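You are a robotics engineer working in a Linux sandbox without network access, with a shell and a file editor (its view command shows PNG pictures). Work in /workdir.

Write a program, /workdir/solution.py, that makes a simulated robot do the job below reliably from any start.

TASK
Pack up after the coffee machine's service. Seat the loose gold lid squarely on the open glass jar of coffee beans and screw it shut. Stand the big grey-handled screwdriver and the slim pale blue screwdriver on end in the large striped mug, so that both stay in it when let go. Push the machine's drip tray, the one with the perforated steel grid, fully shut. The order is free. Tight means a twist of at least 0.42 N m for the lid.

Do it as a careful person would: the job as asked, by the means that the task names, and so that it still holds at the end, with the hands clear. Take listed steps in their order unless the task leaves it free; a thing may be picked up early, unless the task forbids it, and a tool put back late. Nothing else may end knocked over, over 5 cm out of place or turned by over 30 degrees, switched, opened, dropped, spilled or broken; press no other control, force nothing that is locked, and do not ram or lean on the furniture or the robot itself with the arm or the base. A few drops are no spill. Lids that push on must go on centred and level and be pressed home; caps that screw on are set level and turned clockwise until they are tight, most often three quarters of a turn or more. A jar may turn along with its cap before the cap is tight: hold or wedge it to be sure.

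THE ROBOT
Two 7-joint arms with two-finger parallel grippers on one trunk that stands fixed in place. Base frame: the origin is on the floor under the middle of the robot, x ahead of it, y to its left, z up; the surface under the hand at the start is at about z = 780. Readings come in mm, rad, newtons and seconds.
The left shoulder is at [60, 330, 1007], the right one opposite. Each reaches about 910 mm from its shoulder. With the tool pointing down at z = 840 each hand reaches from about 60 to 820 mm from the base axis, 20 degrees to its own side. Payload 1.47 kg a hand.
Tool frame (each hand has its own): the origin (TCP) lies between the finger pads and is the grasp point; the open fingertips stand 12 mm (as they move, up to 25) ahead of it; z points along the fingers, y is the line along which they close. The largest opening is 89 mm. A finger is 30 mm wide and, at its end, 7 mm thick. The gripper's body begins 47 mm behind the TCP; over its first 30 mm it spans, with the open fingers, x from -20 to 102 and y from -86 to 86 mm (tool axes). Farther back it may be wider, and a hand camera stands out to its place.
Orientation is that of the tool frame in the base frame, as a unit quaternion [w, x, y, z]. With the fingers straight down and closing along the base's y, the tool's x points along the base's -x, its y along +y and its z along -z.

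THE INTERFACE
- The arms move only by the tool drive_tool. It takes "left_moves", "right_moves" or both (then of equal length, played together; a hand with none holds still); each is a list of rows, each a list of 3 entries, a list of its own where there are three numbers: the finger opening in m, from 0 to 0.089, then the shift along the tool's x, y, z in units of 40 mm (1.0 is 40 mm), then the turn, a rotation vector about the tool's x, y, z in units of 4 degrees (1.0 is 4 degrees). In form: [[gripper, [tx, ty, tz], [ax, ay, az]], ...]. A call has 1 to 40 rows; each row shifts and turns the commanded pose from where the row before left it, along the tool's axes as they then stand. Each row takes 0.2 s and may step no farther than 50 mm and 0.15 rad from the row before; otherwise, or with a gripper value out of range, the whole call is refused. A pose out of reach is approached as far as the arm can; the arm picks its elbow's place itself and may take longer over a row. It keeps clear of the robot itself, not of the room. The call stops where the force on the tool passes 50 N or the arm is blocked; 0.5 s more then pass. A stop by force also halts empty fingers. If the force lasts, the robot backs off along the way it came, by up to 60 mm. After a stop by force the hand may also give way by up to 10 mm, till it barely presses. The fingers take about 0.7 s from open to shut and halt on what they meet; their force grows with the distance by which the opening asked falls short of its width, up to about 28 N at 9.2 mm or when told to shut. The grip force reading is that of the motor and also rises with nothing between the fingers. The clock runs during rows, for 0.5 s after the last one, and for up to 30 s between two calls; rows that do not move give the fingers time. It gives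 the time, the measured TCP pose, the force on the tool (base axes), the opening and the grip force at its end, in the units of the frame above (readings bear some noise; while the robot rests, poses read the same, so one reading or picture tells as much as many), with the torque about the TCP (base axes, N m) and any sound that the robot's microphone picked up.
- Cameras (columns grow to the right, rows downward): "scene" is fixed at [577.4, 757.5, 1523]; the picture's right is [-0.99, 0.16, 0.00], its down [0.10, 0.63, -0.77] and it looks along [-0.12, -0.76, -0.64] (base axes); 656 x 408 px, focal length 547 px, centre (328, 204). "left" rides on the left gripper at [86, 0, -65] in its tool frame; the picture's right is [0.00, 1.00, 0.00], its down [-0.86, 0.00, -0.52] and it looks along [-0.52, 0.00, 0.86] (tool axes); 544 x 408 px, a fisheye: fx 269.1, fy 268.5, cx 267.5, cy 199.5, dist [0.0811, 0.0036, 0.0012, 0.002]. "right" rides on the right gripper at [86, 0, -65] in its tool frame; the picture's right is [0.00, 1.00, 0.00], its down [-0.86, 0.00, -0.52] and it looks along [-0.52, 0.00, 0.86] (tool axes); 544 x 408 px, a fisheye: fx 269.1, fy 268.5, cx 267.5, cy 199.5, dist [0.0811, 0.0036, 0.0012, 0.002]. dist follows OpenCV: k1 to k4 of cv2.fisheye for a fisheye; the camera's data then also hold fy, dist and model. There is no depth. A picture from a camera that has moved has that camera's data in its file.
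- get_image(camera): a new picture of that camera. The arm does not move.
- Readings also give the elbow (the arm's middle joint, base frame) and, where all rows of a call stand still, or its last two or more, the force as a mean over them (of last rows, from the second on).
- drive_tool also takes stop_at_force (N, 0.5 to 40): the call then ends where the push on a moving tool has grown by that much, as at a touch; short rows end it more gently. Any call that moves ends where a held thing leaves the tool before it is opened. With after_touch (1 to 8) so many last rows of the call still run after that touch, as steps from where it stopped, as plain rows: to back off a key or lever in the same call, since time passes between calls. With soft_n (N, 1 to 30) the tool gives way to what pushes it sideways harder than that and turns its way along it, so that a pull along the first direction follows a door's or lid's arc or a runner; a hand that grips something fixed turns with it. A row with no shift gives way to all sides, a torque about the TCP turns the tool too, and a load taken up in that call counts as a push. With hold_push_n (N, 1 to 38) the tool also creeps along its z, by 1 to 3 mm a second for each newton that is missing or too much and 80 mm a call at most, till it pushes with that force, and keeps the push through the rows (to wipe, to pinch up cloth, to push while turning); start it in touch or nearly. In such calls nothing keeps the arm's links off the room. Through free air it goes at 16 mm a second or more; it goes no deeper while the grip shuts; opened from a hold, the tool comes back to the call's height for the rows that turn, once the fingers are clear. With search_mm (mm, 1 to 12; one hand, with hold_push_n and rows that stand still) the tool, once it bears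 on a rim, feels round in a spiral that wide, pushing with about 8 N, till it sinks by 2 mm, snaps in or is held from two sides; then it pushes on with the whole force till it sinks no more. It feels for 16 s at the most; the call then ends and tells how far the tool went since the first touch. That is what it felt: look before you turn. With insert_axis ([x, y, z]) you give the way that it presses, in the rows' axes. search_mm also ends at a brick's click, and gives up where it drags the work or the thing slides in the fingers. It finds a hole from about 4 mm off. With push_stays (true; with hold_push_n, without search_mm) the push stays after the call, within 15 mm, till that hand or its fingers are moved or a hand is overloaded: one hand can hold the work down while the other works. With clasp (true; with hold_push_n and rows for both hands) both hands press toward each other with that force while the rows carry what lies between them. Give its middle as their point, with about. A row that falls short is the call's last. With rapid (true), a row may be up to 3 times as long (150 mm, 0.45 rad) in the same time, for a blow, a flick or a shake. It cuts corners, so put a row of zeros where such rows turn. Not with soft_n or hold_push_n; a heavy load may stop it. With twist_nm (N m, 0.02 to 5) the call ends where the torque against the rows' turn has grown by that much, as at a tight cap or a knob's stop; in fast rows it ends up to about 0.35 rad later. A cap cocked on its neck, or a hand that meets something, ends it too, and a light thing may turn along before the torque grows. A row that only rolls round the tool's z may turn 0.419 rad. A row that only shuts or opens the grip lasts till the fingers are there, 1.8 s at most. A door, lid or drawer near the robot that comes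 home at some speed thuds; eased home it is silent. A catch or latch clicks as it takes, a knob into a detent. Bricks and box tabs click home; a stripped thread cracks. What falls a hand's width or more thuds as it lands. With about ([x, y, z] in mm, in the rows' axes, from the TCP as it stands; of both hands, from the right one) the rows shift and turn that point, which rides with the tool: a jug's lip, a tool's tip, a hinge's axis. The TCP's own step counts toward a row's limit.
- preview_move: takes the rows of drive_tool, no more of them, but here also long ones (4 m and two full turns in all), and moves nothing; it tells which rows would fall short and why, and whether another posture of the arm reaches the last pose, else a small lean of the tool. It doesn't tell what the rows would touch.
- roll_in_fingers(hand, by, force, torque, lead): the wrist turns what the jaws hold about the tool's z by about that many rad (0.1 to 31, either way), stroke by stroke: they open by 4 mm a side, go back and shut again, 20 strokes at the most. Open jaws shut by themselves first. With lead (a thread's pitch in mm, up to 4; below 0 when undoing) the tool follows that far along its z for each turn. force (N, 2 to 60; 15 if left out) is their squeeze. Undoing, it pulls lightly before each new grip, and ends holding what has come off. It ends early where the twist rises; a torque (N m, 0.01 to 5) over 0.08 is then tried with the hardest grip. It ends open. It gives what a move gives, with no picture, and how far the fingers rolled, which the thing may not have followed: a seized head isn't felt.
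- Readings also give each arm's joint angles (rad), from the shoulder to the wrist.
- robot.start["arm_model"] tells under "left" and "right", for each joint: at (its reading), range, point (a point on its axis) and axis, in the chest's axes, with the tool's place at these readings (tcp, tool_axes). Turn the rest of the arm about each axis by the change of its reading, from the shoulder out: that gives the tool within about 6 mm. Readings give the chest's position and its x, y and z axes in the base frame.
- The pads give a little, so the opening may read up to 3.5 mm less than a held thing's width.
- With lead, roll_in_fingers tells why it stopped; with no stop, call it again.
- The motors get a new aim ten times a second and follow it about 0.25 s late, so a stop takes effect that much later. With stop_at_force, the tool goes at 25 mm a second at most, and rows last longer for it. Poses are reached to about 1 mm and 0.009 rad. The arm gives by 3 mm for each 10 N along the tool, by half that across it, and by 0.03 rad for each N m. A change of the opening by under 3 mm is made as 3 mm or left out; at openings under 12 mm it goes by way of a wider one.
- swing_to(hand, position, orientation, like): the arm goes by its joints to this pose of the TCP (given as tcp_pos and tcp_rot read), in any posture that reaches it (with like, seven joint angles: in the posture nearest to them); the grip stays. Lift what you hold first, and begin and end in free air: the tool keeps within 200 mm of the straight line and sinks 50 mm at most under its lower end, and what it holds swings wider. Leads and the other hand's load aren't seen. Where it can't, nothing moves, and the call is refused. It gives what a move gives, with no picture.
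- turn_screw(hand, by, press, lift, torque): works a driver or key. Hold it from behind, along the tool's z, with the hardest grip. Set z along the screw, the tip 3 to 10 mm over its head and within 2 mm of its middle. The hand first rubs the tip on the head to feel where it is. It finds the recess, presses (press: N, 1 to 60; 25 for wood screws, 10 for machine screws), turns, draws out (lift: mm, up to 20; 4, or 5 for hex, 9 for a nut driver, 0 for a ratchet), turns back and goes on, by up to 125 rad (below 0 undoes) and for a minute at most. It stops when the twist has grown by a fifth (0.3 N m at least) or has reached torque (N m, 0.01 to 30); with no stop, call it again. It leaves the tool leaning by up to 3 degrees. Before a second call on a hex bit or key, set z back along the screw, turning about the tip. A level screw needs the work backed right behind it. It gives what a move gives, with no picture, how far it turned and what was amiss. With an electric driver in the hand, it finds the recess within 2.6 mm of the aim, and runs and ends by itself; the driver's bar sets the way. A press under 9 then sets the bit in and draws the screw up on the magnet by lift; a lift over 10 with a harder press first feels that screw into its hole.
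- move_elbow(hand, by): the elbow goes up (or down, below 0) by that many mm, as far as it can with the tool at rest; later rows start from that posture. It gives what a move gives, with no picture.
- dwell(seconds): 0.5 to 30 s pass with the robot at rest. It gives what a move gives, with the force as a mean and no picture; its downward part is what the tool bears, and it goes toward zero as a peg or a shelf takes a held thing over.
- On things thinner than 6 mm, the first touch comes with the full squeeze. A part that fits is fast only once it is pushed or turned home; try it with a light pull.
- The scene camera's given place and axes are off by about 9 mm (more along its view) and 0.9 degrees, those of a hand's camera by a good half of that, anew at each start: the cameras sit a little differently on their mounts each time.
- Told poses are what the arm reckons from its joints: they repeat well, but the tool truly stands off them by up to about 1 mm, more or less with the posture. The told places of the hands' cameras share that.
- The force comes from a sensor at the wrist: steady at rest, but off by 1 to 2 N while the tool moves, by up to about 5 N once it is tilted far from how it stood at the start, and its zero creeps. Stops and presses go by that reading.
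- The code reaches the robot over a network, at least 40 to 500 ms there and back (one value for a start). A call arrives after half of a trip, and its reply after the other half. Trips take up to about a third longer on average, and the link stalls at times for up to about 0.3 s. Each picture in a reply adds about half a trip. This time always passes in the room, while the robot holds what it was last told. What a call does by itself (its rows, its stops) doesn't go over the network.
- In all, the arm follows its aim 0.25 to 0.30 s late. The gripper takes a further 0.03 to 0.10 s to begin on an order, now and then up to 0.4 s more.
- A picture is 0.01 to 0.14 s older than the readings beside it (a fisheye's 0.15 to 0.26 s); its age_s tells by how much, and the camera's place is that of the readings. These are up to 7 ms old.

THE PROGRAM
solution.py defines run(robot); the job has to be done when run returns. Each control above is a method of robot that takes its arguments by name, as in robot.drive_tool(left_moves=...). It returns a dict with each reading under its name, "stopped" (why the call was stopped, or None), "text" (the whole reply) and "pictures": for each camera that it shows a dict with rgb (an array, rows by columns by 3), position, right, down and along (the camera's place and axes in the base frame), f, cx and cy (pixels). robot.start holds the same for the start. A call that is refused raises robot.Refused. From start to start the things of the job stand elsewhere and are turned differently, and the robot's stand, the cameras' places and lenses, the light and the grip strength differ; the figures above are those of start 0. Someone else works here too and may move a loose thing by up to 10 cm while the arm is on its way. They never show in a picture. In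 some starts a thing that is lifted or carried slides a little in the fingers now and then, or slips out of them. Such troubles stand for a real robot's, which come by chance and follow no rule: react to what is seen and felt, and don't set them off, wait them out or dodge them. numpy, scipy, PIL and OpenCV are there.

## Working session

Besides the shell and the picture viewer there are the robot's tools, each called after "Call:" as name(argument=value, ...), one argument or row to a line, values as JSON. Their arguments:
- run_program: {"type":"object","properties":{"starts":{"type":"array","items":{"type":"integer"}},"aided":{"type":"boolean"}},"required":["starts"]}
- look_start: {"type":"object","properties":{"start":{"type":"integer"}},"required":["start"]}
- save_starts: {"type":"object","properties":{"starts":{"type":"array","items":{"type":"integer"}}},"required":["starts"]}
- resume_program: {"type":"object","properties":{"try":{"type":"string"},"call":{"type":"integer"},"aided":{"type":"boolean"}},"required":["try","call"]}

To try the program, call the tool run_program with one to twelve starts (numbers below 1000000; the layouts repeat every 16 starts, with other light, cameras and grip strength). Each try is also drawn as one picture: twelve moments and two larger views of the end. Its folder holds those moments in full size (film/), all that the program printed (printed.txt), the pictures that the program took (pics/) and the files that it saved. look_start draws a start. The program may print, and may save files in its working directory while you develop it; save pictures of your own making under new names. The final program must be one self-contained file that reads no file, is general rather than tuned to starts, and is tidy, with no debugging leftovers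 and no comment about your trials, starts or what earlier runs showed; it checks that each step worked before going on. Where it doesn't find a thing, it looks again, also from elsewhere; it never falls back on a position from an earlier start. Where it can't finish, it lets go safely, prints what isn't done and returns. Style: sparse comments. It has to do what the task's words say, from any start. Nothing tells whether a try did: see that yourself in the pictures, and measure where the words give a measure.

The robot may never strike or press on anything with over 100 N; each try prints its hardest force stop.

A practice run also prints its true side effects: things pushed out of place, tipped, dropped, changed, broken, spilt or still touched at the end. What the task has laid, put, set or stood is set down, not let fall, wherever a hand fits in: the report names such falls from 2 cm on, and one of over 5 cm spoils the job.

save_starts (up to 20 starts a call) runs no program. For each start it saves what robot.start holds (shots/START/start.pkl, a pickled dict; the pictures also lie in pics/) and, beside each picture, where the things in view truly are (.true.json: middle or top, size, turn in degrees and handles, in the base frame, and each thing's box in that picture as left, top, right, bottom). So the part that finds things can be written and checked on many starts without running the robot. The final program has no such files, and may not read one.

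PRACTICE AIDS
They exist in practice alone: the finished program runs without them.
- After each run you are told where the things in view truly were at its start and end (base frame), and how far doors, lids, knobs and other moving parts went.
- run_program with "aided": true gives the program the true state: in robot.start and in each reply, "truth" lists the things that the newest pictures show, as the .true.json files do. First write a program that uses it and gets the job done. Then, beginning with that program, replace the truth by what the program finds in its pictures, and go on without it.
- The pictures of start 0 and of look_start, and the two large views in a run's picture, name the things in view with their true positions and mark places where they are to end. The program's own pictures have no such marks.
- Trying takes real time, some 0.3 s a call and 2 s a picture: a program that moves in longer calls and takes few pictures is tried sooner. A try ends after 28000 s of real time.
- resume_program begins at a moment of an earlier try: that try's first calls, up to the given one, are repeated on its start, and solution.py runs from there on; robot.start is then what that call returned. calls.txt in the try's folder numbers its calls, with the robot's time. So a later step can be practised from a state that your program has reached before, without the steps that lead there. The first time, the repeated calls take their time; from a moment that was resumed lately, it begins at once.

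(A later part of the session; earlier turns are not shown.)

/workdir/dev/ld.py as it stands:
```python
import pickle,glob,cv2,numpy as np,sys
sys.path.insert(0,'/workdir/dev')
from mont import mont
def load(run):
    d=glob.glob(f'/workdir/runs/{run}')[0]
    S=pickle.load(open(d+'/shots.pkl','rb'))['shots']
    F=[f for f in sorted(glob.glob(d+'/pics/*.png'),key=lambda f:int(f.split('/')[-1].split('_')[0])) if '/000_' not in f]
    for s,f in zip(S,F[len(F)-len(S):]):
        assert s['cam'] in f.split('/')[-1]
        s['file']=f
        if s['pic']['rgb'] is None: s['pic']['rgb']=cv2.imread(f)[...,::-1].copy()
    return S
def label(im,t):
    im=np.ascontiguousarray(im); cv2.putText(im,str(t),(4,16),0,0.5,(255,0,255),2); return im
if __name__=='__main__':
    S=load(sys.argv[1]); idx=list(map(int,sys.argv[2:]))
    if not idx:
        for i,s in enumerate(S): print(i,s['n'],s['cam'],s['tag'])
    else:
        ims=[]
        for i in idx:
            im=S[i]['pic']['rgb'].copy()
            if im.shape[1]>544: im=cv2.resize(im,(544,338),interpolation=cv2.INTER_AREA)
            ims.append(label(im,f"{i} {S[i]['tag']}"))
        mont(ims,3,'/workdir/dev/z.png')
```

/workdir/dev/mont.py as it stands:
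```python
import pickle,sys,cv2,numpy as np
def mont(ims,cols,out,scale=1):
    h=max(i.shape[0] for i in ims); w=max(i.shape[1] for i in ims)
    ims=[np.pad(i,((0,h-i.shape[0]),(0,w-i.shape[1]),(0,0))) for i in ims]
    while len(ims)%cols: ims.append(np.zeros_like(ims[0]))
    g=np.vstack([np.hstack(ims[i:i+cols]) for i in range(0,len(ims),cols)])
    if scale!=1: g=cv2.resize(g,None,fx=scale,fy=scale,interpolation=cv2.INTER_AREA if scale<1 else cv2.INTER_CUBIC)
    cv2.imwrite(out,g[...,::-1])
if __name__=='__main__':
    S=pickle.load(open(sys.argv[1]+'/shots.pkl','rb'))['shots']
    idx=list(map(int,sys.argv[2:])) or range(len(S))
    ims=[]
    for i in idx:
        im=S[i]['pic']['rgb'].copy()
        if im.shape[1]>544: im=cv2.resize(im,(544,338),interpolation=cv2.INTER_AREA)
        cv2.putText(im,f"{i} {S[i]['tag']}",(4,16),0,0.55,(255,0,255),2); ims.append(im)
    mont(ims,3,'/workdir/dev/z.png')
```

Call:
run_program(
  starts=[208,209,210,211,220,221,222,223],
  aided=false,
)

```text
start 208: the program ran to its end; ended at 296 s after 155 calls; force stops 0; side effects: none; picture: runs/016_start208/film.png
truly, at the start (base frame, mm): bean jar middle [405.0, 309.0, 839.0], turned 6.0 degrees; grey screwdriver middle [799.0, 170.0, 791.0], turned -178.0 degrees; striped mug middle [586.0, -9.0, 825.0], turned -149.0 degrees; blue screwdriver middle [688.0, 144.0, 787.0], turned -172.0 degrees; drip tray middle [553.0, -213.0, 805.0], slid to 115.0 (shut 0.0, open 230.0); cup size dial middle [568.0, -125.0, 1056.0], turned to 0.0 degrees (shut 0.0, open 120.0); power key middle [566.0, -178.0, 1053.0], slid to -0.0 (shut 0.0, open 2.0); coffee key middle [565.0, -206.0, 1053.0], slid to -0.0 (shut 0.0, open 2.0); aroma dial middle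 [568.0, -285.0, 1053.0], turned to 0.0 degrees (shut 0.0, open 120.0); coffee spout middle [542.0, -206.0, 927.0], slid to 0.0 (shut 0.0, open 12.0); lid middle [380.0, 170.0, 787.0], turned 180.0 degrees; rail bracket middle [641.0, -268.0, 1057.0], slid to 0.0 (shut 0.0, open 8.0); drip grid middle [460.0, -199.0, 813.0], turned 180.0 degrees; torch switch middle [663.0, 285.0, 816.0], slid to -0.0 (shut 0.0, open 6.0); grounds box middle [590.0, -224.0, 833.0], turned 180.0 degrees; pocket torch middle [672.0, 289.0, 797.0], turned 20.0 degrees
truly, at the end (base frame, mm): bean jar middle [410.0, 316.0, 839.0], turned 6.0 degrees; grey screwdriver middle [633.0, 1.0, 872.0], turned -7.0 degrees; striped mug middle [586.0, -9.0, 825.0], turned -149.0 degrees; blue screwdriver middle [605.0, -7.0, 840.0], turned -72.0 degrees; drip tray middle [668.0, -213.0, 805.0], slid to 0.0 (shut 0.0, open 230.0); cup size dial middle [568.0, -125.0, 1056.0], turned to 0.0 degrees (shut 0.0, open 120.0); coffee spout middle [542.0, -206.0, 926.0], slid to 0.1 (shut 0.0, open 12.0); flat brush middle [659.0, 73.0, 784.0], turned -170.0 degrees; coffee machine middle [744.0, -199.0, 942.0], turned 180.0 degrees; old outlet valve middle [796.0, 16.0, 798.0], turned 180.0 degrees; brew unit middle [702.0, -252.0, 945.0], turned 180.0 degrees; drip grid middle [575.0, -199.0, 813.0], turned 180.0 degrees; torch switch middle [663.0, 285.0, 816.0], slid to -0.0 (shut 0.0, open 6.0); syringe middle [833.0, 117.0, 788.0], turned -41.0 degrees; pocket torch middle [672.0, 289.0, 797.0], turned 20.0 degrees; service door middle [697.0, -301.0, 957.0], turned to -0.0 degrees (shut 0.0, open 100.0)
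truly, parts that move: drip tray slides from 0 (shut) to 230 (open) mm: 115 at the start, -0 to 115 on the way, 0 at the end; cup size dial turns from 0 (shut) to 120 (open) degrees: 0 at the start, 0 to 0 on the way, 0 at the end; power key slides from 0 (shut) to 2 (open) mm: -0 at the start, -0 to -0 on the way, -0 at the end; coffee key slides from 0 (shut) to 2 (open) mm: -0 at the start, -0 to -0 on the way, -0 at the end; aroma dial turns from 0 (shut) to 120 (open) degrees: 0 at the start, 0 to 0 on the way, 0 at the end; coffee spout slides from 0 (shut) to 12 (open) mm: 0 at the start, 0 to 0.1 on the way, 0.1 at the end; rail bracket slides from 0 (shut) to 8 (open) mm: 0 at the start, 0 to 0 on the way, 0 at the end; torch switch slides from 0 (shut) to 6 (open) mm: -0 at the start, -0 to -0 on the way, -0 at the end
setback: the lid does not sit squarely on the jar
all done
cpu 16.8

start 209: the program ran to its end; ended at 376 s after 157 calls; force stops 0; side effects: none; picture: runs/016_start209/film.png
truly, at the start (base frame, mm): bean jar middle [551.0, 151.0, 839.0], turned 24.0 degrees; grey screwdriver middle [849.0, 170.0, 791.0], turned -178.0 degrees; striped mug middle [636.0, -9.0, 825.0], turned -149.0 degrees; blue screwdriver middle [738.0, 144.0, 787.0], turned -172.0 degrees; drip tray middle [603.0, -213.0, 805.0], slid to 115.0 (shut 0.0, open 230.0); cup size dial middle [618.0, -125.0, 1056.0], turned to 0.0 degrees (shut 0.0, open 120.0); power key middle [616.0, -178.0, 1053.0], slid to -0.0 (shut 0.0, open 2.0); coffee key middle [615.0, -206.0, 1053.0], slid to -0.0 (shut 0.0, open 2.0); rinse key middle [616.0, -234.0, 1053.0], slid to -0.0 (shut 0.0, open 2.0); aroma dial middle [618.0, -285.0, 1053.0],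 turned to 0.0 degrees (shut 0.0, open 120.0); coffee spout middle [592.0, -206.0, 927.0], slid to 0.0 (shut 0.0, open 12.0); rail bracket middle [691.0, -268.0, 1057.0], slid to 0.0 (shut 0.0, open 8.0); drip grid middle [510.0, -199.0, 813.0], turned 180.0 degrees; lid middle [430.0, 170.0, 787.0], turned 180.0 degrees; grounds box middle [640.0, -224.0, 833.0], turned 180.0 degrees
truly, at the end (base frame, mm): bean jar middle [553.0, 151.0, 839.0], turned 22.0 degrees; grey screwdriver middle [683.0, -4.0, 873.0], turned -17.0 degrees; striped mug middle [636.0, -9.0, 825.0], turned -149.0 degrees; blue screwdriver middle [652.0, -5.0, 838.0], turned -113.0 degrees; drip tray middle [718.0, -213.0, 805.0], slid to 0.0 (shut 0.0, open 230.0); cup size dial middle [618.0, -125.0, 1056.0], turned to 0.0 degrees (shut 0.0, open 120.0); power key middle [616.0, -178.0, 1053.0], slid to -0.0 (shut 0.0, open 2.0); coffee key middle [615.0, -206.0, 1053.0], slid to -0.0 (shut 0.0, open 2.0); lid middle [553.0, 151.0, 894.0], turned 176.0 degrees; rinse key middle [616.0, -234.0, 1053.0], slid to -0.0 (shut 0.0, open 2.0); coffee spout middle [592.0, -206.0, 926.0], slid to 0.1 (shut 0.0, open 12.0); aroma dial middle [618.0, -285.0, 1053.0], turned to 0.0 degrees (shut 0.0, open 120.0); flat brush middle [709.0, 73.0, 784.0], turned -170.0 degrees; coffee machine middle [794.0, -199.0, 942.0], turned 180.0 degrees; brew unit middle [752.0, -252.0, 945.0], turned 180.0 degrees; drip grid middle [625.0, -199.0, 813.0], turned 180.0 degrees
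truly, parts that move: drip tray slides from 0 (shut) to 230 (open) mm: 115 at the start, -0 to 115 on the way, 0 at the end; cup size dial turns from 0 (shut) to 120 (open) degrees: 0 at the start, 0 to 0 on the way, 0 at the end; power key slides from 0 (shut) to 2 (open) mm: -0 at the start, -0 to -0 on the way, -0 at the end; coffee key slides from 0 (shut) to 2 (open) mm: -0 at the start, -0 to -0 on the way, -0 at the end; rinse key slides from 0 (shut) to 2 (open) mm: -0 at the start, -0 to -0 on the way, -0 at the end; aroma dial turns from 0 (shut) to 120 (open) degrees: 0 at the start, 0 to 0 on the way, 0 at the end; coffee spout slides from 0 (shut) to 12 (open) mm: 0 at the start, 0 to 0.1 on the way, 0.1 at the end; rail bracket slides from 0 (shut) to 8 (open) mm: 0 at the start, 0 to 0 on the way, -0 at the end
setback: the mug is no longer where it was
all done
cpu 23.3

start 210: the program ran to its end; ended at 430 s after 194 calls; force stops 0; side effects: none; picture: runs/016_start210/film.png
truly, at the start (base frame, mm): bean jar middle [473.0, 342.0, 839.0], turned -176.0 degrees; grey screwdriver middle [799.0, 120.0, 791.0], turned -178.0 degrees; striped mug middle [586.0, -59.0, 825.0], turned -149.0 degrees; blue screwdriver middle [688.0, 94.0, 787.0], turned -172.0 degrees; drip tray middle [553.0, -263.0, 805.0], slid to 115.0 (shut 0.0, open 230.0); cup size dial middle [568.0, -175.0, 1056.0], turned to 0.0 degrees (shut 0.0, open 120.0); power key middle [566.0, -228.0, 1053.0], slid to -0.0 (shut 0.0, open 2.0); coffee key middle [565.0, -256.0, 1053.0], slid to -0.0 (shut 0.0, open 2.0); rinse key middle [566.0, -284.0, 1053.0], slid to -0.0 (shut 0.0, open 2.0); coffee spout middle [542.0, -256.0, 927.0], slid to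 0.0 (shut 0.0, open 12.0); aroma dial middle [568.0, -335.0, 1053.0], turned to 0.0 degrees (shut 0.0, open 120.0); lid middle [380.0, 120.0, 787.0], turned 180.0 degrees; rail bracket middle [641.0, -318.0, 1057.0], slid to 0.0 (shut 0.0, open 8.0); drip grid middle [460.0, -249.0, 813.0], turned 180.0 degrees; pocket torch middle [672.0, 239.0, 797.0], turned 20.0 degrees; grounds box middle [590.0, -274.0, 833.0], turned 180.0 degrees
truly, at the end (base frame, mm): bean jar middle [473.0, 342.0, 839.0], turned -177.0 degrees; grey screwdriver middle [629.0, -34.0, 873.0], turned 14.0 degrees; striped mug middle [585.0, -59.0, 825.0], turned -149.0 degrees; blue screwdriver middle [606.0, -52.0, 839.0], turned -52.0 degrees; drip tray middle [668.0, -263.0, 805.0], slid to -0.0 (shut 0.0, open 230.0); cup size dial middle [568.0, -175.0, 1056.0], turned to 0.0 degrees (shut 0.0, open 120.0); coffee spout middle [542.0, -256.0, 926.0], slid to 0.1 (shut 0.0, open 12.0); flat brush middle [659.0, 23.0, 784.0], turned -170.0 degrees; rail bracket middle [641.0, -318.0, 1057.0], slid to -0.0 (shut 0.0, open 8.0); coffee machine middle [744.0, -249.0, 942.0], turned 180.0 degrees; old outlet valve middle [796.0, -34.0, 798.0], turned 180.0 degrees; brew unit middle [702.0, -302.0, 945.0], turned 180.0 degrees; drip grid middle [575.0, -249.0, 813.0], turned 180.0 degrees; torch switch middle [663.0, 235.0, 816.0], slid to -0.0 (shut 0.0, open 6.0); pocket torch middle [672.0, 239.0, 797.0], turned 20.0 degrees; syringe middle [833.0, 67.0, 788.0], turned -41.0 degrees
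truly, parts that move: drip tray slides from 0 (shut) to 230 (open) mm: 115 at the start, -0 to 115 on the way, -0 at the end; cup size dial turns from 0 (shut) to 120 (open) degrees: 0 at the start, 0 to 0 on the way, 0 at the end; power key slides from 0 (shut) to 2 (open) mm: -0 at the start, -0 to -0 on the way, -0 at the end; coffee key slides from 0 (shut) to 2 (open) mm: -0 at the start, -0 to -0 on the way, -0 at the end; rinse key slides from 0 (shut) to 2 (open) mm: -0 at the start, -0 to -0 on the way, -0 at the end; coffee spout slides from 0 (shut) to 12 (open) mm: 0 at the start, 0 to 0.1 on the way, 0.1 at the end; aroma dial turns from 0 (shut) to 120 (open) degrees: 0 at the start, 0 to 0 on the way, 0 at the end; rail bracket slides from 0 (shut) to 8 (open) mm: 0 at the start, 0 to 0 on the way, -0 at the end
setback: the left hand was stopped on its way to [501. 300. 955.]
setback: the lid did not go down over the jar's neck
setback: the lid did not go down over the jar's neck
setback: the lid did not go down over the jar's neck
setback: the lid did not go down over the jar's neck
setback: the lid did not go down over the jar's neck
not done: the jar is not screwed shut
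cpu 18.5

start 211: the program ran to its end; ended at 257 s after 136 calls; force stops 0; side effects: none; picture: runs/016_start211/film.png
truly, at the start (base frame, mm): bean jar middle [416.0, 428.0, 839.0], turned -69.0 degrees; grey screwdriver middle [749.0, 170.0, 791.0], turned -178.0 degrees; striped mug middle [536.0, -9.0, 825.0], turned -149.0 degrees; blue screwdriver middle [638.0, 144.0, 787.0], turned -172.0 degrees; drip tray middle [503.0, -212.0, 805.0], slid to 115.0 (shut 0.0, open 230.0); cup size dial middle [518.0, -124.0, 1056.0], turned to 0.0 degrees (shut 0.0, open 120.0); power key middle [516.0, -178.0, 1053.0], slid to -0.0 (shut 0.0, open 2.0); coffee key middle [515.0, -206.0, 1053.0], slid to -0.0 (shut 0.0, open 2.0); rinse key middle [516.0, -234.0, 1053.0], slid to -0.0 (shut 0.0, open 2.0); coffee spout middle [492.0, -206.0, 927.0], slid to 0.0 (shut 0.0, open 12.0); aroma dial middle [518.0, -285.0, 1053.0], turned to 0.0 degrees (shut 0.0, open 120.0); rail bracket middle [592.0, -268.0, 1057.0], slid to 0.0 (shut 0.0, open 8.0); drip grid middle [410.0, -199.0, 813.0], turned -180.0 degrees; lid middle [330.0, 170.0, 787.0], turned -180.0 degrees; grounds box middle [540.0, -224.0, 833.0], turned -180.0 degrees; brew unit middle [652.0, -252.0, 945.0], turned -180.0 degrees
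truly, at the end (base frame, mm): bean jar middle [421.0, 430.0, 839.0], turned -72.0 degrees; grey screwdriver middle [580.0, 17.0, 873.0], turned 15.0 degrees; striped mug middle [536.0, -9.0, 825.0], turned -150.0 degrees; blue screwdriver middle [558.0, -1.0, 839.0], turned -47.0 degrees; drip tray middle [618.0, -212.0, 805.0], slid to -0.0 (shut 0.0, open 230.0); cup size dial middle [518.0, -124.0, 1056.0], turned to 0.0 degrees (shut 0.0, open 120.0); coffee spout middle [492.0, -206.0, 926.0], slid to 0.1 (shut 0.0, open 12.0); flat brush middle [609.0, 74.0, 784.0], turned -170.0 degrees; coffee machine middle [694.0, -198.0, 942.0], turned 180.0 degrees; drip grid middle [525.0, -199.0, 813.0], turned 180.0 degrees; old outlet valve middle [746.0, 16.0, 798.0], turned 180.0 degrees; brew unit middle [652.0, -252.0, 945.0], turned -180.0 degrees; torch switch middle [613.0, 286.0, 816.0], slid to -0.0 (shut 0.0, open 6.0); syringe middle [783.0, 117.0, 788.0], turned -41.0 degrees; service door middle [647.0, -301.0, 957.0], turned to 0.0 degrees (shut 0.0, open 100.0); grounds box middle [655.0, -224.0, 833.0], turned 180.0 degrees
truly, parts that move: drip tray slides from 0 (shut) to 230 (open) mm: 115 at the start, -0 to 115 on the way, -0 at the end; cup size dial turns from 0 (shut) to 120 (open) degrees: 0 at the start, 0 to 0 on the way, 0 at the end; power key slides from 0 (shut) to 2 (open) mm: -0 at the start, -0 to -0 on the way, -0 at the end; coffee key slides from 0 (shut) to 2 (open) mm: -0 at the start, -0 to -0 on the way, -0 at the end; rinse key slides from 0 (shut) to 2 (open) mm: -0 at the start, -0 to -0 on the way, -0 at the end; coffee spout slides from 0 (shut) to 12 (open) mm: 0 at the start, 0 to 0.1 on the way, 0.1 at the end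; aroma dial turns from 0 (shut) to 120 (open) degrees: 0 at the start, 0 to 0 on the way, 0 at the end; rail bracket slides from 0 (shut) to 8 (open) mm: 0 at the start, 0 to 0 on the way, -0 at the end
all done
cpu 17.1

start 220: the program ran to its end; ended at 251 s after 137 calls; force stops 0; side effects: none; picture: runs/016_start220/film.png
truly, at the start (base frame, mm): bean jar middle [444.0, 348.0, 839.0], turned 91.0 degrees; grey screwdriver middle [799.0, 170.0, 791.0], turned -178.0 degrees; striped mug middle [586.0, -9.0, 825.0], turned -149.0 degrees; blue screwdriver middle [688.0, 144.0, 787.0], turned -172.0 degrees; drip tray middle [553.0, -213.0, 805.0], slid to 115.0 (shut 0.0, open 230.0); cup size dial middle [568.0, -125.0, 1056.0], turned to 0.0 degrees (shut 0.0, open 120.0); power key middle [566.0, -178.0, 1053.0], slid to -0.0 (shut 0.0, open 2.0); coffee key middle [565.0, -206.0, 1053.0], slid to -0.0 (shut 0.0, open 2.0); rinse key middle [566.0, -234.0, 1053.0], slid to -0.0 (shut 0.0, open 2.0); aroma dial middle [568.0, -285.0, 1053.0], turned to 0.0 degrees (shut 0.0, open 120.0); coffee spout middle [542.0, -206.0, 927.0], slid to 0.0 (shut 0.0, open 12.0); rail bracket middle [641.0, -268.0, 1057.0], slid to 0.0 (shut 0.0, open 8.0); drip grid middle [460.0, -199.0, 813.0], turned 180.0 degrees; lid middle [380.0, 170.0, 787.0], turned 180.0 degrees; grounds box middle [590.0, -224.0, 833.0], turned 180.0 degrees; brew unit middle [702.0, -252.0, 945.0], turned 180.0 degrees
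truly, at the end (base frame, mm): bean jar middle [445.0, 346.0, 839.0], turned 91.0 degrees; grey screwdriver middle [633.0, 0.0, 873.0], turned -13.0 degrees; striped mug middle [586.0, -9.0, 825.0], turned -149.0 degrees; blue screwdriver middle [604.0, -4.0, 838.0], turned -83.0 degrees; drip tray middle [668.0, -213.0, 805.0], slid to -0.0 (shut 0.0, open 230.0); cup size dial middle [568.0, -125.0, 1056.0], turned to 0.0 degrees (shut 0.0, open 120.0); coffee spout middle [542.0, -206.0, 926.0], slid to 0.1 (shut 0.0, open 12.0); flat brush middle [659.0, 73.0, 784.0], turned -170.0 degrees; coffee machine middle [744.0, -199.0, 942.0], turned 180.0 degrees; old outlet valve middle [796.0, 16.0, 798.0], turned 180.0 degrees; brew unit middle [702.0, -252.0, 945.0], turned 180.0 degrees; drip grid middle [575.0, -199.0, 813.0], turned 180.0 degrees; torch switch middle [663.0, 285.0, 816.0], slid to -0.0 (shut 0.0, open 6.0); syringe middle [833.0, 117.0, 788.0], turned -41.0 degrees; pocket torch middle [672.0, 289.0, 797.0], turned 20.0 degrees; service door middle [697.0, -301.0, 957.0], turned to 0.0 degrees (shut 0.0, open 100.0)
truly, parts that move: drip tray slides from 0 (shut) to 230 (open) mm: 115 at the start, -0 to 115 on the way, -0 at the end; cup size dial turns from 0 (shut) to 120 (open) degrees: 0 at the start, 0 to 0 on the way, 0 at the end; power key slides from 0 (shut) to 2 (open) mm: -0 at the start, -0 to -0 on the way, -0 at the end; coffee key slides from 0 (shut) to 2 (open) mm: -0 at the start, -0 to -0 on the way, -0 at the end; rinse key slides from 0 (shut) to 2 (open) mm: -0 at the start, -0 to -0 on the way, -0 at the end; aroma dial turns from 0 (shut) to 120 (open) degrees: 0 at the start, 0 to 0 on the way, 0 at the end; coffee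 spout slides from 0 (shut) to 12 (open) mm: 0 at the start, 0 to 0.1 on the way, 0.1 at the end; rail bracket slides from 0 (shut) to 8 (open) mm: 0 at the start, 0 to 0 on the way, -0 at the end
all done
cpu 19.7

start 221: the program ran to its end; ended at 249 s after 135 calls; force stops 0; side effects: none; picture: runs/016_start221/film.png
truly, at the start (base frame, mm): bean jar middle [441.0, 340.0, 839.0], turned -162.0 degrees; grey screwdriver middle [849.0, 170.0, 791.0], turned -178.0 degrees; striped mug middle [636.0, -9.0, 825.0], turned -149.0 degrees; blue screwdriver middle [738.0, 144.0, 787.0], turned -172.0 degrees; drip tray middle [603.0, -213.0, 805.0], slid to 115.0 (shut 0.0, open 230.0); cup size dial middle [618.0, -125.0, 1056.0], turned to 0.0 degrees (shut 0.0, open 120.0); power key middle [616.0, -178.0, 1053.0], slid to -0.0 (shut 0.0, open 2.0); coffee key middle [615.0, -206.0, 1053.0], slid to -0.0 (shut 0.0, open 2.0); rinse key middle [616.0, -234.0, 1053.0], slid to -0.0 (shut 0.0, open 2.0); aroma dial middle [618.0, -285.0, 1053.0], turned to 0.0 degrees (shut 0.0, open 120.0); coffee spout middle [592.0, -206.0, 927.0], slid to 0.0 (shut 0.0, open 12.0); lid middle [430.0, 170.0, 787.0], turned 180.0 degrees; rail bracket middle [691.0, -268.0, 1057.0], slid to 0.0 (shut 0.0, open 8.0); drip grid middle [510.0, -199.0, 813.0], turned 180.0 degrees
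truly, at the end (base frame, mm): bean jar middle [446.0, 341.0, 839.0], turned -163.0 degrees; grey screwdriver middle [681.0, 11.0, 873.0], turned 3.0 degrees; striped mug middle [636.0, -9.0, 825.0], turned -149.0 degrees; blue screwdriver middle [656.0, -2.0, 838.0], turned -61.0 degrees; drip tray middle [718.0, -213.0, 805.0], slid to -0.0 (shut 0.0, open 230.0); cup size dial middle [618.0, -125.0, 1056.0], turned to 0.0 degrees (shut 0.0, open 120.0); flat brush middle [709.0, 73.0, 784.0], turned -170.0 degrees; coffee spout middle [592.0, -206.0, 926.0], slid to 0.1 (shut 0.0, open 12.0); rail bracket middle [691.0, -268.0, 1057.0], slid to 0.0 (shut 0.0, open 8.0); aroma dial middle [618.0, -285.0, 1053.0], turned to 0.0 degrees (shut 0.0, open 120.0); coffee machine middle [794.0, -199.0, 942.0], turned 180.0 degrees; old outlet valve middle [846.0, 16.0, 798.0], turned 180.0 degrees; brew unit middle [752.0, -252.0, 945.0], turned 180.0 degrees; torch switch middle [713.0, 285.0, 816.0], slid to -0.0 (shut 0.0, open 6.0); drip grid middle [625.0, -199.0, 813.0], turned 180.0 degrees; pocket torch middle [722.0, 288.0, 797.0], turned 20.0 degrees
truly, parts that move: drip tray slides from 0 (shut) to 230 (open) mm: 115 at the start, -0 to 115 on the way, -0 at the end; cup size dial turns from 0 (shut) to 120 (open) degrees: 0 at the start, 0 to 0 on the way, 0 at the end; power key slides from 0 (shut) to 2 (open) mm: -0 at the start, -0 to -0 on the way, -0 at the end; coffee key slides from 0 (shut) to 2 (open) mm: -0 at the start, -0 to -0 on the way, -0 at the end; rinse key slides from 0 (shut) to 2 (open) mm: -0 at the start, -0 to -0 on the way, -0 at the end; aroma dial turns from 0 (shut) to 120 (open) degrees: 0 at the start, 0 to 0 on the way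, 0 at the end; coffee spout slides from 0 (shut) to 12 (open) mm: 0 at the start, 0 to 0.1 on the way, 0.1 at the end; rail bracket slides from 0 (shut) to 8 (open) mm: 0 at the start, 0 to 0 on the way, 0 at the end
all done
cpu 16.4

start 222: the program ran to its end; ended at 291 s after 150 calls; force stops 0; side effects: none; picture: runs/016_start222/film.png
truly, at the start (base frame, mm): bean jar middle [428.0, 345.0, 839.0], turned -56.0 degrees; grey screwdriver middle [799.0, 120.0, 791.0], turned -178.0 degrees; striped mug middle [586.0, -59.0, 825.0], turned -149.0 degrees; blue screwdriver middle [688.0, 94.0, 787.0], turned -172.0 degrees; drip tray middle [553.0, -263.0, 805.0], slid to 115.0 (shut 0.0, open 230.0); cup size dial middle [568.0, -175.0, 1056.0], turned to 0.0 degrees (shut 0.0, open 120.0); power key middle [566.0, -228.0, 1053.0], slid to -0.0 (shut 0.0, open 2.0); coffee key middle [565.0, -256.0, 1053.0], slid to -0.0 (shut 0.0, open 2.0); rinse key middle [566.0, -284.0, 1053.0], slid to -0.0 (shut 0.0, open 2.0); lid middle [380.0, 120.0, 787.0], turned 180.0 degrees; aroma dial middle [568.0, -335.0, 1053.0], turned to 0.0 degrees (shut 0.0, open 120.0); coffee spout middle [542.0, -256.0, 927.0], slid to 0.0 (shut 0.0, open 12.0); rail bracket middle [641.0, -318.0, 1057.0], slid to 0.0 (shut 0.0, open 8.0); drip grid middle [460.0, -249.0, 813.0], turned 180.0 degrees; torch switch middle [663.0, 235.0, 816.0], slid to -0.0 (shut 0.0, open 6.0); pocket torch middle [672.0, 239.0, 797.0], turned 20.0 degrees
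truly, at the end (base frame, mm): bean jar middle [429.0, 348.0, 839.0], turned -57.0 degrees; grey screwdriver middle [624.0, -27.0, 873.0], turned 30.0 degrees; striped mug middle [586.0, -59.0, 825.0], turned -149.0 degrees; blue screwdriver middle [612.0, -47.0, 839.0], turned -55.0 degrees; drip tray middle [668.0, -263.0, 805.0], slid to -0.0 (shut 0.0, open 230.0); cup size dial middle [568.0, -175.0, 1056.0], turned to 0.0 degrees (shut 0.0, open 120.0); power key middle [566.0, -228.0, 1053.0], slid to -0.0 (shut 0.0, open 2.0); coffee key middle [565.0, -256.0, 1053.0], slid to -0.0 (shut 0.0, open 2.0); rinse key middle [566.0, -284.0, 1053.0], slid to -0.0 (shut 0.0, open 2.0); coffee spout middle [542.0, -256.0, 926.0], slid to 0.1 (shut 0.0, open 12.0); aroma dial middle [568.0, -335.0, 1053.0], turned to 0.0 degrees (shut 0.0, open 120.0); rail bracket middle [641.0, -318.0, 1057.0], slid to 0.0 (shut 0.0, open 8.0); flat brush middle [659.0, 23.0, 784.0], turned -170.0 degrees; coffee machine middle [744.0, -249.0, 942.0], turned 180.0 degrees; brew unit middle [702.0, -302.0, 945.0], turned 180.0 degrees; drip grid middle [575.0, -249.0, 813.0], turned 180.0 degrees
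truly, parts that move: drip tray slides from 0 (shut) to 230 (open) mm: 115 at the start, -0 to 115 on the way, -0 at the end; cup size dial turns from 0 (shut) to 120 (open) degrees: 0 at the start, 0 to 0 on the way, 0 at the end; power key slides from 0 (shut) to 2 (open) mm: -0 at the start, -0 to -0 on the way, -0 at the end; coffee key slides from 0 (shut) to 2 (open) mm: -0 at the start, -0 to -0 on the way, -0 at the end; rinse key slides from 0 (shut) to 2 (open) mm: -0 at the start, -0 to -0 on the way, -0 at the end; aroma dial turns from 0 (shut) to 120 (open) degrees: 0 at the start, 0 to 0 on the way, 0 at the end; coffee spout slides from 0 (shut) to 12 (open) mm: 0 at the start, 0 to 0.1 on the way, 0.1 at the end; rail bracket slides from 0 (shut) to 8 (open) mm: 0 at the start, 0 to 0 on the way, 0 at the end
all done
cpu 21.2

start 223: the program ran to its end; ended at 251 s after 136 calls; force stops 0; side effects: none; picture: runs/016_start223/film.png
truly, at the start (base frame, mm): bean jar middle [467.0, 278.0, 839.0], turned 21.0 degrees; grey screwdriver middle [799.0, 120.0, 791.0], turned -178.0 degrees; striped mug middle [586.0, -59.0, 825.0], turned -149.0 degrees; blue screwdriver middle [688.0, 94.0, 787.0], turned -172.0 degrees; drip tray middle [553.0, -263.0, 805.0], slid to 115.0 (shut 0.0, open 230.0); cup size dial middle [568.0, -175.0, 1056.0], turned to 0.0 degrees (shut 0.0, open 120.0); power key middle [566.0, -228.0, 1053.0], slid to -0.0 (shut 0.0, open 2.0); coffee key middle [565.0, -256.0, 1053.0], slid to -0.0 (shut 0.0, open 2.0); rinse key middle [566.0, -284.0, 1053.0], slid to -0.0 (shut 0.0, open 2.0); coffee spout middle [542.0, -256.0, 927.0], slid to 0.0 (shut 0.0, open 12.0); rail bracket middle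 [641.0, -318.0, 1057.0], slid to 0.0 (shut 0.0, open 8.0); drip grid middle [460.0, -249.0, 813.0], turned 180.0 degrees; lid middle [380.0, 120.0, 787.0], turned 180.0 degrees; grounds box middle [590.0, -274.0, 833.0], turned 180.0 degrees; brew unit middle [702.0, -302.0, 945.0], turned 180.0 degrees; service door middle [697.0, -351.0, 957.0], turned to 0.0 degrees (shut 0.0, open 100.0)
truly, at the end (base frame, mm): bean jar middle [468.0, 278.0, 839.0], turned 20.0 degrees; grey screwdriver middle [634.0, -46.0, 873.0], turned -11.0 degrees; striped mug middle [586.0, -59.0, 825.0], turned -149.0 degrees; blue screwdriver middle [606.0, -53.0, 838.0], turned -73.0 degrees; drip tray middle [668.0, -263.0, 805.0], slid to -0.0 (shut 0.0, open 230.0); cup size dial middle [568.0, -175.0, 1056.0], turned to 0.0 degrees (shut 0.0, open 120.0); coffee spout middle [542.0, -256.0, 926.0], slid to 0.1 (shut 0.0, open 12.0); flat brush middle [659.0, 23.0, 784.0], turned -170.0 degrees; rail bracket middle [641.0, -318.0, 1057.0], slid to -0.0 (shut 0.0, open 8.0); coffee machine middle [744.0, -249.0, 942.0], turned 180.0 degrees; old outlet valve middle [796.0, -34.0, 798.0], turned 180.0 degrees; brew unit middle [702.0, -302.0, 945.0], turned 180.0 degrees; torch switch middle [663.0, 235.0, 816.0], slid to -0.0 (shut 0.0, open 6.0); lid middle [468.0, 278.0, 894.0], turned 165.0 degrees; drip grid middle [575.0, -249.0, 813.0], turned 180.0 degrees; pocket torch middle [672.0, 239.0, 797.0], turned 20.0 degrees
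truly, parts that move: drip tray slides from 0 (shut) to 230 (open) mm: 115 at the start, -0 to 115 on the way, -0 at the end; cup size dial turns from 0 (shut) to 120 (open) degrees: 0 at the start, 0 to 0 on the way, 0 at the end; power key slides from 0 (shut) to 2 (open) mm: -0 at the start, -0 to -0 on the way, -0 at the end; coffee key slides from 0 (shut) to 2 (open) mm: -0 at the start, -0 to -0 on the way, -0 at the end; rinse key slides from 0 (shut) to 2 (open) mm: -0 at the start, -0 to -0 on the way, -0 at the end; coffee spout slides from 0 (shut) to 12 (open) mm: 0 at the start, 0 to 0.1 on the way, 0.1 at the end; rail bracket slides from 0 (shut) to 8 (open) mm: 0 at the start, 0 to 0 on the way, -0 at the end; service door turns from 0 (shut) to 100 (open) degrees: 0 at the start, 0 to 0 on the way, 0 at the end
all done
cpu 15.8
```

```bash
cd /workdir && python3 dev/sm.py 016 | grep -v "^   lid:" | cut -c1-220; sed -n '/take_lid\/confirm/,/did not go down/p' runs/016_start210/log.txt | sed 's/ e -\?[0-9]* j7 [-0-9.]*//' | cut -c1-230 | head -48
```

```text
== 016_start208 surveys 1 cal [' 0.3 1217']
   seat ['[0.57, 0.08, 7.7]', '[-0.12, -0.11, -7.08]'] ['[0.57, -1.22, -0.9]'] turn ['263.61 0.69'] floor ['0.97', '3.79'] stand ['0.71', '0.76', '0.64']
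   !    # TROUBLE the lid does not sit square .. ly on the jar
== 016_start209 surveys 1 cal [' 0.28 1211']
   seat ['[0.31, -0.49, -0.71]'] [] turn ['262.16 0.64'] floor ['1.1', '3.18', '2.62'] stand ['0.39', '0.45', '0.49', '0.62', '0.53', '0.6']
   !    # TROUBLE the mug is no longer where  .. it was
== 016_start210 surveys 1 cal [' 0.3 1332']
   seat ['[1.19, -0.14, 5.77]', '[0.76, -0.09, 7.62]', '[0.55, 0.08, 6.79]', '[0.5, 0.18, 5.83]', '[0.8, -0.16, 6.03]'] ['[0.29, 0.26, 5.77]', '[1.16, 0.91, 7.32]', '[0.55, 1.18, 6.59]', '[-1.0, -0.02, 6.03]', '[-0.6, -0
   ! 34 69.5 seat_lid/sight/travel l [427.6,  .. : thud stopped in row 14 (left hand): the held thing left the tool; the commanded pose is now the measured one
   !    # TROUBLE the left hand was stopped o .. n its way to [501. 300. 955.]
   !    # TROUBLE the lid did not go down ove .. r the jar's neck
   !    # TROUBLE the lid did not go down ove .. r the jar's neck
   !    # TROUBLE the lid did not go down ove .. r the jar's neck
   !    # TROUBLE the lid did not go down ove .. r the jar's neck
   !    # TROUBLE the lid did not go down ove .. r the jar's neck
== 016_start211 surveys 1 cal [' 0.26 1215']
   seat ['[0.27, 0.29, 9.0]'] ['[1.87, 0.79, 0.1]'] turn ['261.76 0.62'] floor ['0.9', '2.75'] stand ['0.68', '0.72', '0.66']
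== 016_start220 surveys 1 cal [' 0.31 1247']
   seat ['[0.89, -0.13, 7.81]'] ['[-0.91, -3.93, -0.69]'] turn ['262.23 0.65'] floor ['1.7', '4.14'] stand ['0.67', '0.72', '0.6']
== 016_start221 surveys 1 cal [' 0.42 1305']
   seat ['[-0.11, -0.68, 0.78]'] [] turn ['262.51 0.65'] floor ['1.75', '3.66'] stand ['0.75', '0.85', '0.69']
== 016_start222 surveys 1 cal [' 0.31 1398']
   seat ['[-0.09, -0.33, 8.93]'] ['[-0.19, 0.87, 0.23]'] turn ['262.09 0.63'] floor ['1.54', '2.32'] stand ['0.64', '0.61', '0.51', '0.58', '0.48']
   !    # joints [-2.22, -0.58, 2.45, 1.1, 0. .. 52, 1.51, 1.97] [-2.35, -0.3, 2.99, 1.32, -0.03, 1.36, -2.74] [-2.07, -0.33, 2.63, 1.32, 0.1, 1.37, -2.81]
== 016_start223 surveys 1 cal [' 0.54 1267']
   seat ['[0.1, 0.12, 8.22]'] ['[0.6, -1.28, -0.68]'] turn ['261.26 0.65'] floor ['1.98', '2.65'] stand ['0.73', '0.82', '0.66']
27 pic 8 left close_jar/take_lid/confirm
   # round lid_signs [377.79, 120.06, 795.0] 1.0 [378.57, 119.61, 795.0] 0.7
28 57.8 take_lid/lift_lid/settle l [378.4, 119.4, 815.8] F [0.1, -0.2, 0.0] T [0.02, 0.0, 0.0] gap 88.8 0.1
29 59.7 take_lid/lift_lid/feel l [378.3, 119.4, 800.1] F [0.0, -0.2, -0.3] T [0.03, -0.01, 0.0] gap 88.8 0.0
30 61.5 take_lid/lift_lid/grip l [378.4, 119.4, 800.2] F [0.2, -0.2, -0.3] T [0.03, 0.02, 0.01] gap 71.6 27.8
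31 pic 9 left close_jar/take_lid/lift_lid
   # lid fit [-0.8, 1.02, 0.0, 0.0, 0.0] 0.67 [377.77, 120.53, 795.0] [0.0, 0.0, 1.0]
32 63.5 close_jar/take_lid/lift_lid l [378.6, 119.6, 825.1] F [-0.1, -0.2, -0.7] T [0.02, -0.02, 0.0] gap 71.6 27.6
33 66.2 take_lid/lift_lid/rise l [378.4, 119.7, 980.6] F [0.1, -0.4, -0.6] T [0.07, 0.01, -0.01] gap 71.6 28.0
34 69.5 seat_lid/sight/travel l [427.6, 191.6, 970.0] F [0.4, -0.1, -0.5] T [0.02, 0.06, 0.01] gap 60.7 0.0 heard: thud stopped in row 14 (left hand): the held thing left the tool; the commanded pose is now the measured one
   # TROUBLE the left hand was stopped on its way to [501. 300. 955.]
35 70.6 back_off l [427.8, 191.6, 970.0] F [0.0, 0.2, -0.1] T [-0.03, 0.0, 0.0] gap 0.0 22.9
36 72.1 back_off/grip l [427.7, 191.5, 970.1] F [0.1, 0.2, 0.0] T [-0.03, 0.01, 0.0] gap 22.1 0.0
37 73.3 back_off/rise l [427.4, 191.7, 980.0] F [0.1, -0.1, -0.1] T [0.01, 0.01, 0.0] gap 22.1 0.0
38 77.1 take_lid/sight/travel l [378.3, 119.1, 979.8] F [0.3, 0.2, -0.3] T [-0.04, 0.04, 0.01] gap 88.8 0.2
39 pic 10 left close_jar/take_lid/sight
   # round lid_signs [319.41, 126.42, 795.0] 1.0 [318.96, 127.05, 795.0] 0.59
40 78.8 take_lid/sight/travel l [319.0, 127.0, 980.6] F [0.0, 0.2, -0.2] T [-0.04, -0.01, 0.0] gap 88.8 0.1
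41 pic 11 left close_jar/take_lid/sight
   # round lid_signs [317.58, 126.63, 795.0] 1.0 [317.94, 128.31, 795.0] 0.57
42 81.0 close_jar/take_lid l [317.8, 128.5, 849.3] F [0.4, -0.2, -0.5] T [0.03, 0.05, 0.0] gap 88.8 0.1
43 pic 12 left close_jar/take_lid/confirm
   # round lid_signs [322.14, 133.11, 795.0] 0.98 [319.14, 130.56, 795.0] 0.69
44 82.6 take_lid/lift_lid/settle l [318.9, 130.8, 816.5] F [0.2, -0.2, -0.1] T [0.03, 0.02, 0.0] gap 88.8 0.0
45 84.4 take_lid/lift_lid/feel l [319.5, 130.3, 800.6] F [0.0, -0.1, -0.3] T [0.01, -0.01, 0.0] gap 88.8 0.0
46 86.2 take_lid/lift_lid/grip l [319.4, 130.3, 800.6] F [0.1, -0.3, -0.3] T [0.04, 0.01, 0.0] gap 71.6 28.2
47 pic 13 left close_jar/take_lid/lift_lid
   # lid fit [-0.96, 1.44, 0.0, 0.0, 0.0] 0.69 [318.79, 131.92, 794.99] [0.0, 0.0, 1.0]
48 88.2 close_jar/take_lid/lift_lid l [319.7, 131.0, 825.4] F [0.0, 0.2, -0.4] T [-0.03, 0.0, 0.0] gap 71.6 28.2
49 90.9 take_lid/lift_lid/rise l [318.6, 130.2, 980.7] F [-0.3, 0.1, -0.4] T [-0.01, -0.05, 0.0] gap 71.6 27.6
50 98.9 seat_lid/sight/travel l [501.5, 299.7, 956.5] F [0.0, 0.2, -0.1] T [-0.04, -0.01, 0.0] gap 70.3 26.9
51 pic 14 left close_jar/seat_lid/sight
   # round jar_signs [472.86, 341.37, 884.0] 0.81 [473.13, 342.42, 884.0] 0.73
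52 pic 15 left close_jar/seat_lid
   # lid fit [0.6, 0.0, 3.63, 0.0, -0.96] 0.72 [502.93, 300.22, 947.27] [-0.01, 0.01, 1.0]
53 101.0 close_jar/seat_lid l [472.0, 341.5, 944.1] F [0.0, -0.1, 0.0] T [0.01, 0.0, 0.0] gap 70.3 26.6
54 102.2 close_jar/seat_lid/settle l [471.7, 341.3, 930.1] F [0.0, 0.0, -0.4] T [-0.01, 0.0, 0.0] gap 70.3 26.5
55 104.8 close_jar/seat_lid/feel l [472.9, 341.8, 919.5] F [0.0, -0.2, 0.2] T [0.02, -0.02, 0.0] gap 70.3 27.1 stopped in row 9 (left hand): the force on the tool changed by as much as was asked; the commanded pose now li
   # seat [1.19, -0.14, 5.77]
56 pic 16 left close_jar/seat_lid
57 122.3 close_jar/seat_lid l [472.0, 342.2, 919.5] F [-0.8, -0.5, 3.6] T [0.12, -0.04, 0.02] gap 70.0 26.3 the left tool went since the first touch: [-0.1, 1.0, 0.0]
   # searched [0.29, 0.26, 5.77]
58 pic 17 left close_jar/seat_lid
   # TROUBLE the lid did not go down over the jar's neck
69 pic 19 left close_jar/take_lid/confirm
   # round lid_signs [321.48, 130.47, 795.0] 1.0 [317.85, 129.24, 795.0] 0.69
70 148.1 take_lid/lift_lid/settle l [317.8, 129.5, 815.9] F [0.1, 0.1, 0.1] T [-0.02, 0.01, 0.0] gap 88.8 0.0
71 150.0 take_lid/lift_lid/feel l [318.1, 129.4, 800.9] F [0.5, -0.1, -0.5] T [0.02, 0.08, 0.0] gap 88.8 0.1
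```

```bash
cd /workdir && python3 dev/ld.py 016_start210 9 10 12 13 15 17; grep "" runs/016_start210/printed.txt | head -3
```

```text
setback: the left hand was stopped on its way to [501. 300. 955.]
setback: the lid did not go down over the jar's neck
setback: the lid did not go down over the jar's neck
```

View /workdir/dev/z.png

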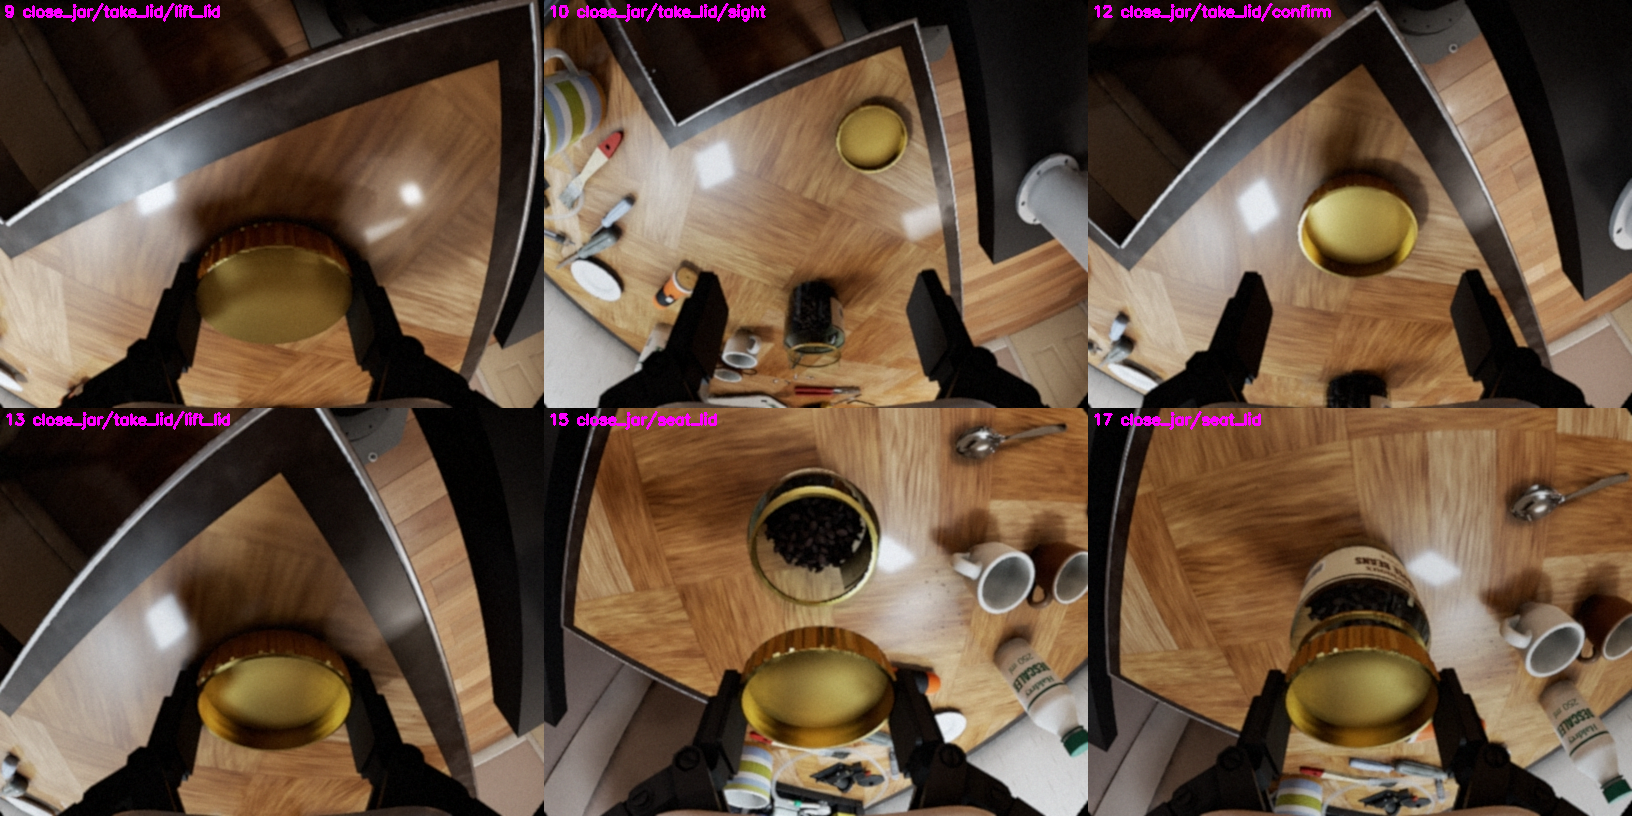

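```bash
cd /workdir && grep "# lid fit\|# seat\|# search\|TROUB\|pic.*\(seat_lid\|lid_on\|revisit\|lift_lid\)\|round" runs/016_start208/log.txt | sed -n '6,36p' | cut -c1-130;  grep "stripes" runs/016_*/log.txt | cut -d# -f2 | tr '\n' ' '; grep -B1 "stripes\|standing" runs/016_start209/log.txt | grep pic
```

```text
31 pic 9 left close_jar/take_lid/lift_lid
   # lid fit [-0.8, 0.6, 0.0, 0.0, 0.0] 0.78 [379.45, 171.1, 795.0] [0.0, 0.0, 1.0]
35 pic 10 left close_jar/seat_lid/sight
   # round jar_signs [404.07, 309.45, 884.0] 0.9 [405.75, 309.72, 884.0] 0.83
36 pic 11 left close_jar/seat_lid
   # lid fit [1.08, 0.0, -3.9, 0.0, -2.44] 0.75 [436.22, 270.3, 953.2] [-0.03, 0.03, 1.0]
   # seat [0.57, 0.08, 7.7]
40 pic 12 left close_jar/seat_lid
   # searched [0.57, -1.22, -0.9]
42 pic 13 left close_jar/seat_lid
45 pic 14 left close_jar/screw_lid/lid_on_jar
   # lid fit [0.75, 0.45, 0.0, 0.0, 0.0] 0.4 [406.23, 309.39, 904.5] [0.0, 0.0, 1.0]
   # lid fit [0.0, 0.12, 0.0, 0.0, 0.0] 0.42 [406.33, 309.46, 904.5] [0.0, 0.0, 1.0]
   # TROUBLE the lid does not sit squarely on the jar
49 pic 15 left close_jar/revisit_lid
   # round lid_signs [407.21, 317.21, 904.5] 1.0 [410.66, 314.99, 904.5] 0.7
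54 pic 16 left close_jar/revisit_lid/lift_lid
   # lid fit [-0.24, 0.52, 0.0, 0.0, 0.0] 0.74 [410.96, 314.71, 904.5] [0.0, 0.0, 1.0]
58 pic 17 left close_jar/seat_lid/sight
   # round jar_signs [409.34, 314.54, 884.0] 0.88 [410.66, 315.32, 884.0] 0.81
59 pic 18 left close_jar/seat_lid
   # lid fit [-0.63, 0.0, -1.92, 0.0, -0.6] 0.77 [441.25, 274.71, 951.02] [-0.01, 0.01, 1.0]
   # seat [-0.12, -0.11, -7.08]
63 pic 19 left close_jar/seat_lid
66 pic 20 left close_jar/screw_lid/lid_on_jar
   # lid fit [1.05, 0.45, 0.0, 0.0, 0.0] 0.75 [410.29, 316.32, 904.5] [0.0, 0.0, 1.0]
   # lid fit [-0.12, 0.12, 0.0, 0.0, -0.24] 0.78 [410.46, 316.29, 904.5] [-0.0, 0.0, 1.0]
72 pic 21 left close_jar/screw_lid/lid_on_jar
   # lid fit [0.75, 1.45, 0.0, 0.0, 0.0] 0.78 [411.28, 316.66, 904.5] [0.0, 0.0, 1.0]
   # lid fit [0.12, 0.0, 0.0, 0.0, 0.0] 0.81 [411.2, 316.76, 904.5] [0.0, 0.0, 1.0]
   # round mug_signs [598.83, 1.29, 871.0] 0.82 [600.78, 1.29, 871.0] 0.75
 stripes [1.8, -3.9, 0.0] 1.0  stripes [0.9, -2.16, 0.0] 0.9  stripes [-2.64, -3.54, 0.0] 1.0  stripes [0.72, -3.36, 0.0] 0.68  stripes [0.54, -3.0, 0.0] 0.81  stripes [1.62, -2.16, 0.0] 1.0  stripes [3.72, -0.06, 0.0] 1.0  stripes [4.32, 0.48, 0.0] 1.0  stripes [5.64, 0.0, 0.0] 1.0  stripes [1.2, -3.36, 0.0] 1.0  stripes [2.16, -1.8, 0.0] 0.96  stripes [0.54, -3.96, 0.0] 1.0  stripes [0.72, -2.16, 0.0] 1.0  stripes [0.0, 2.1, 0.0] 1.0  stripes [5.1, 1.74, 0.0] 1.0  stripes [2.52, -3.96, 0.0] 1.0  stripes [0.3, -1.74, 0.0] 0.9 101 pic 21 left stand_driver
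133 pic 32 left stand_driver
145 pic 35 left stand_driver
```

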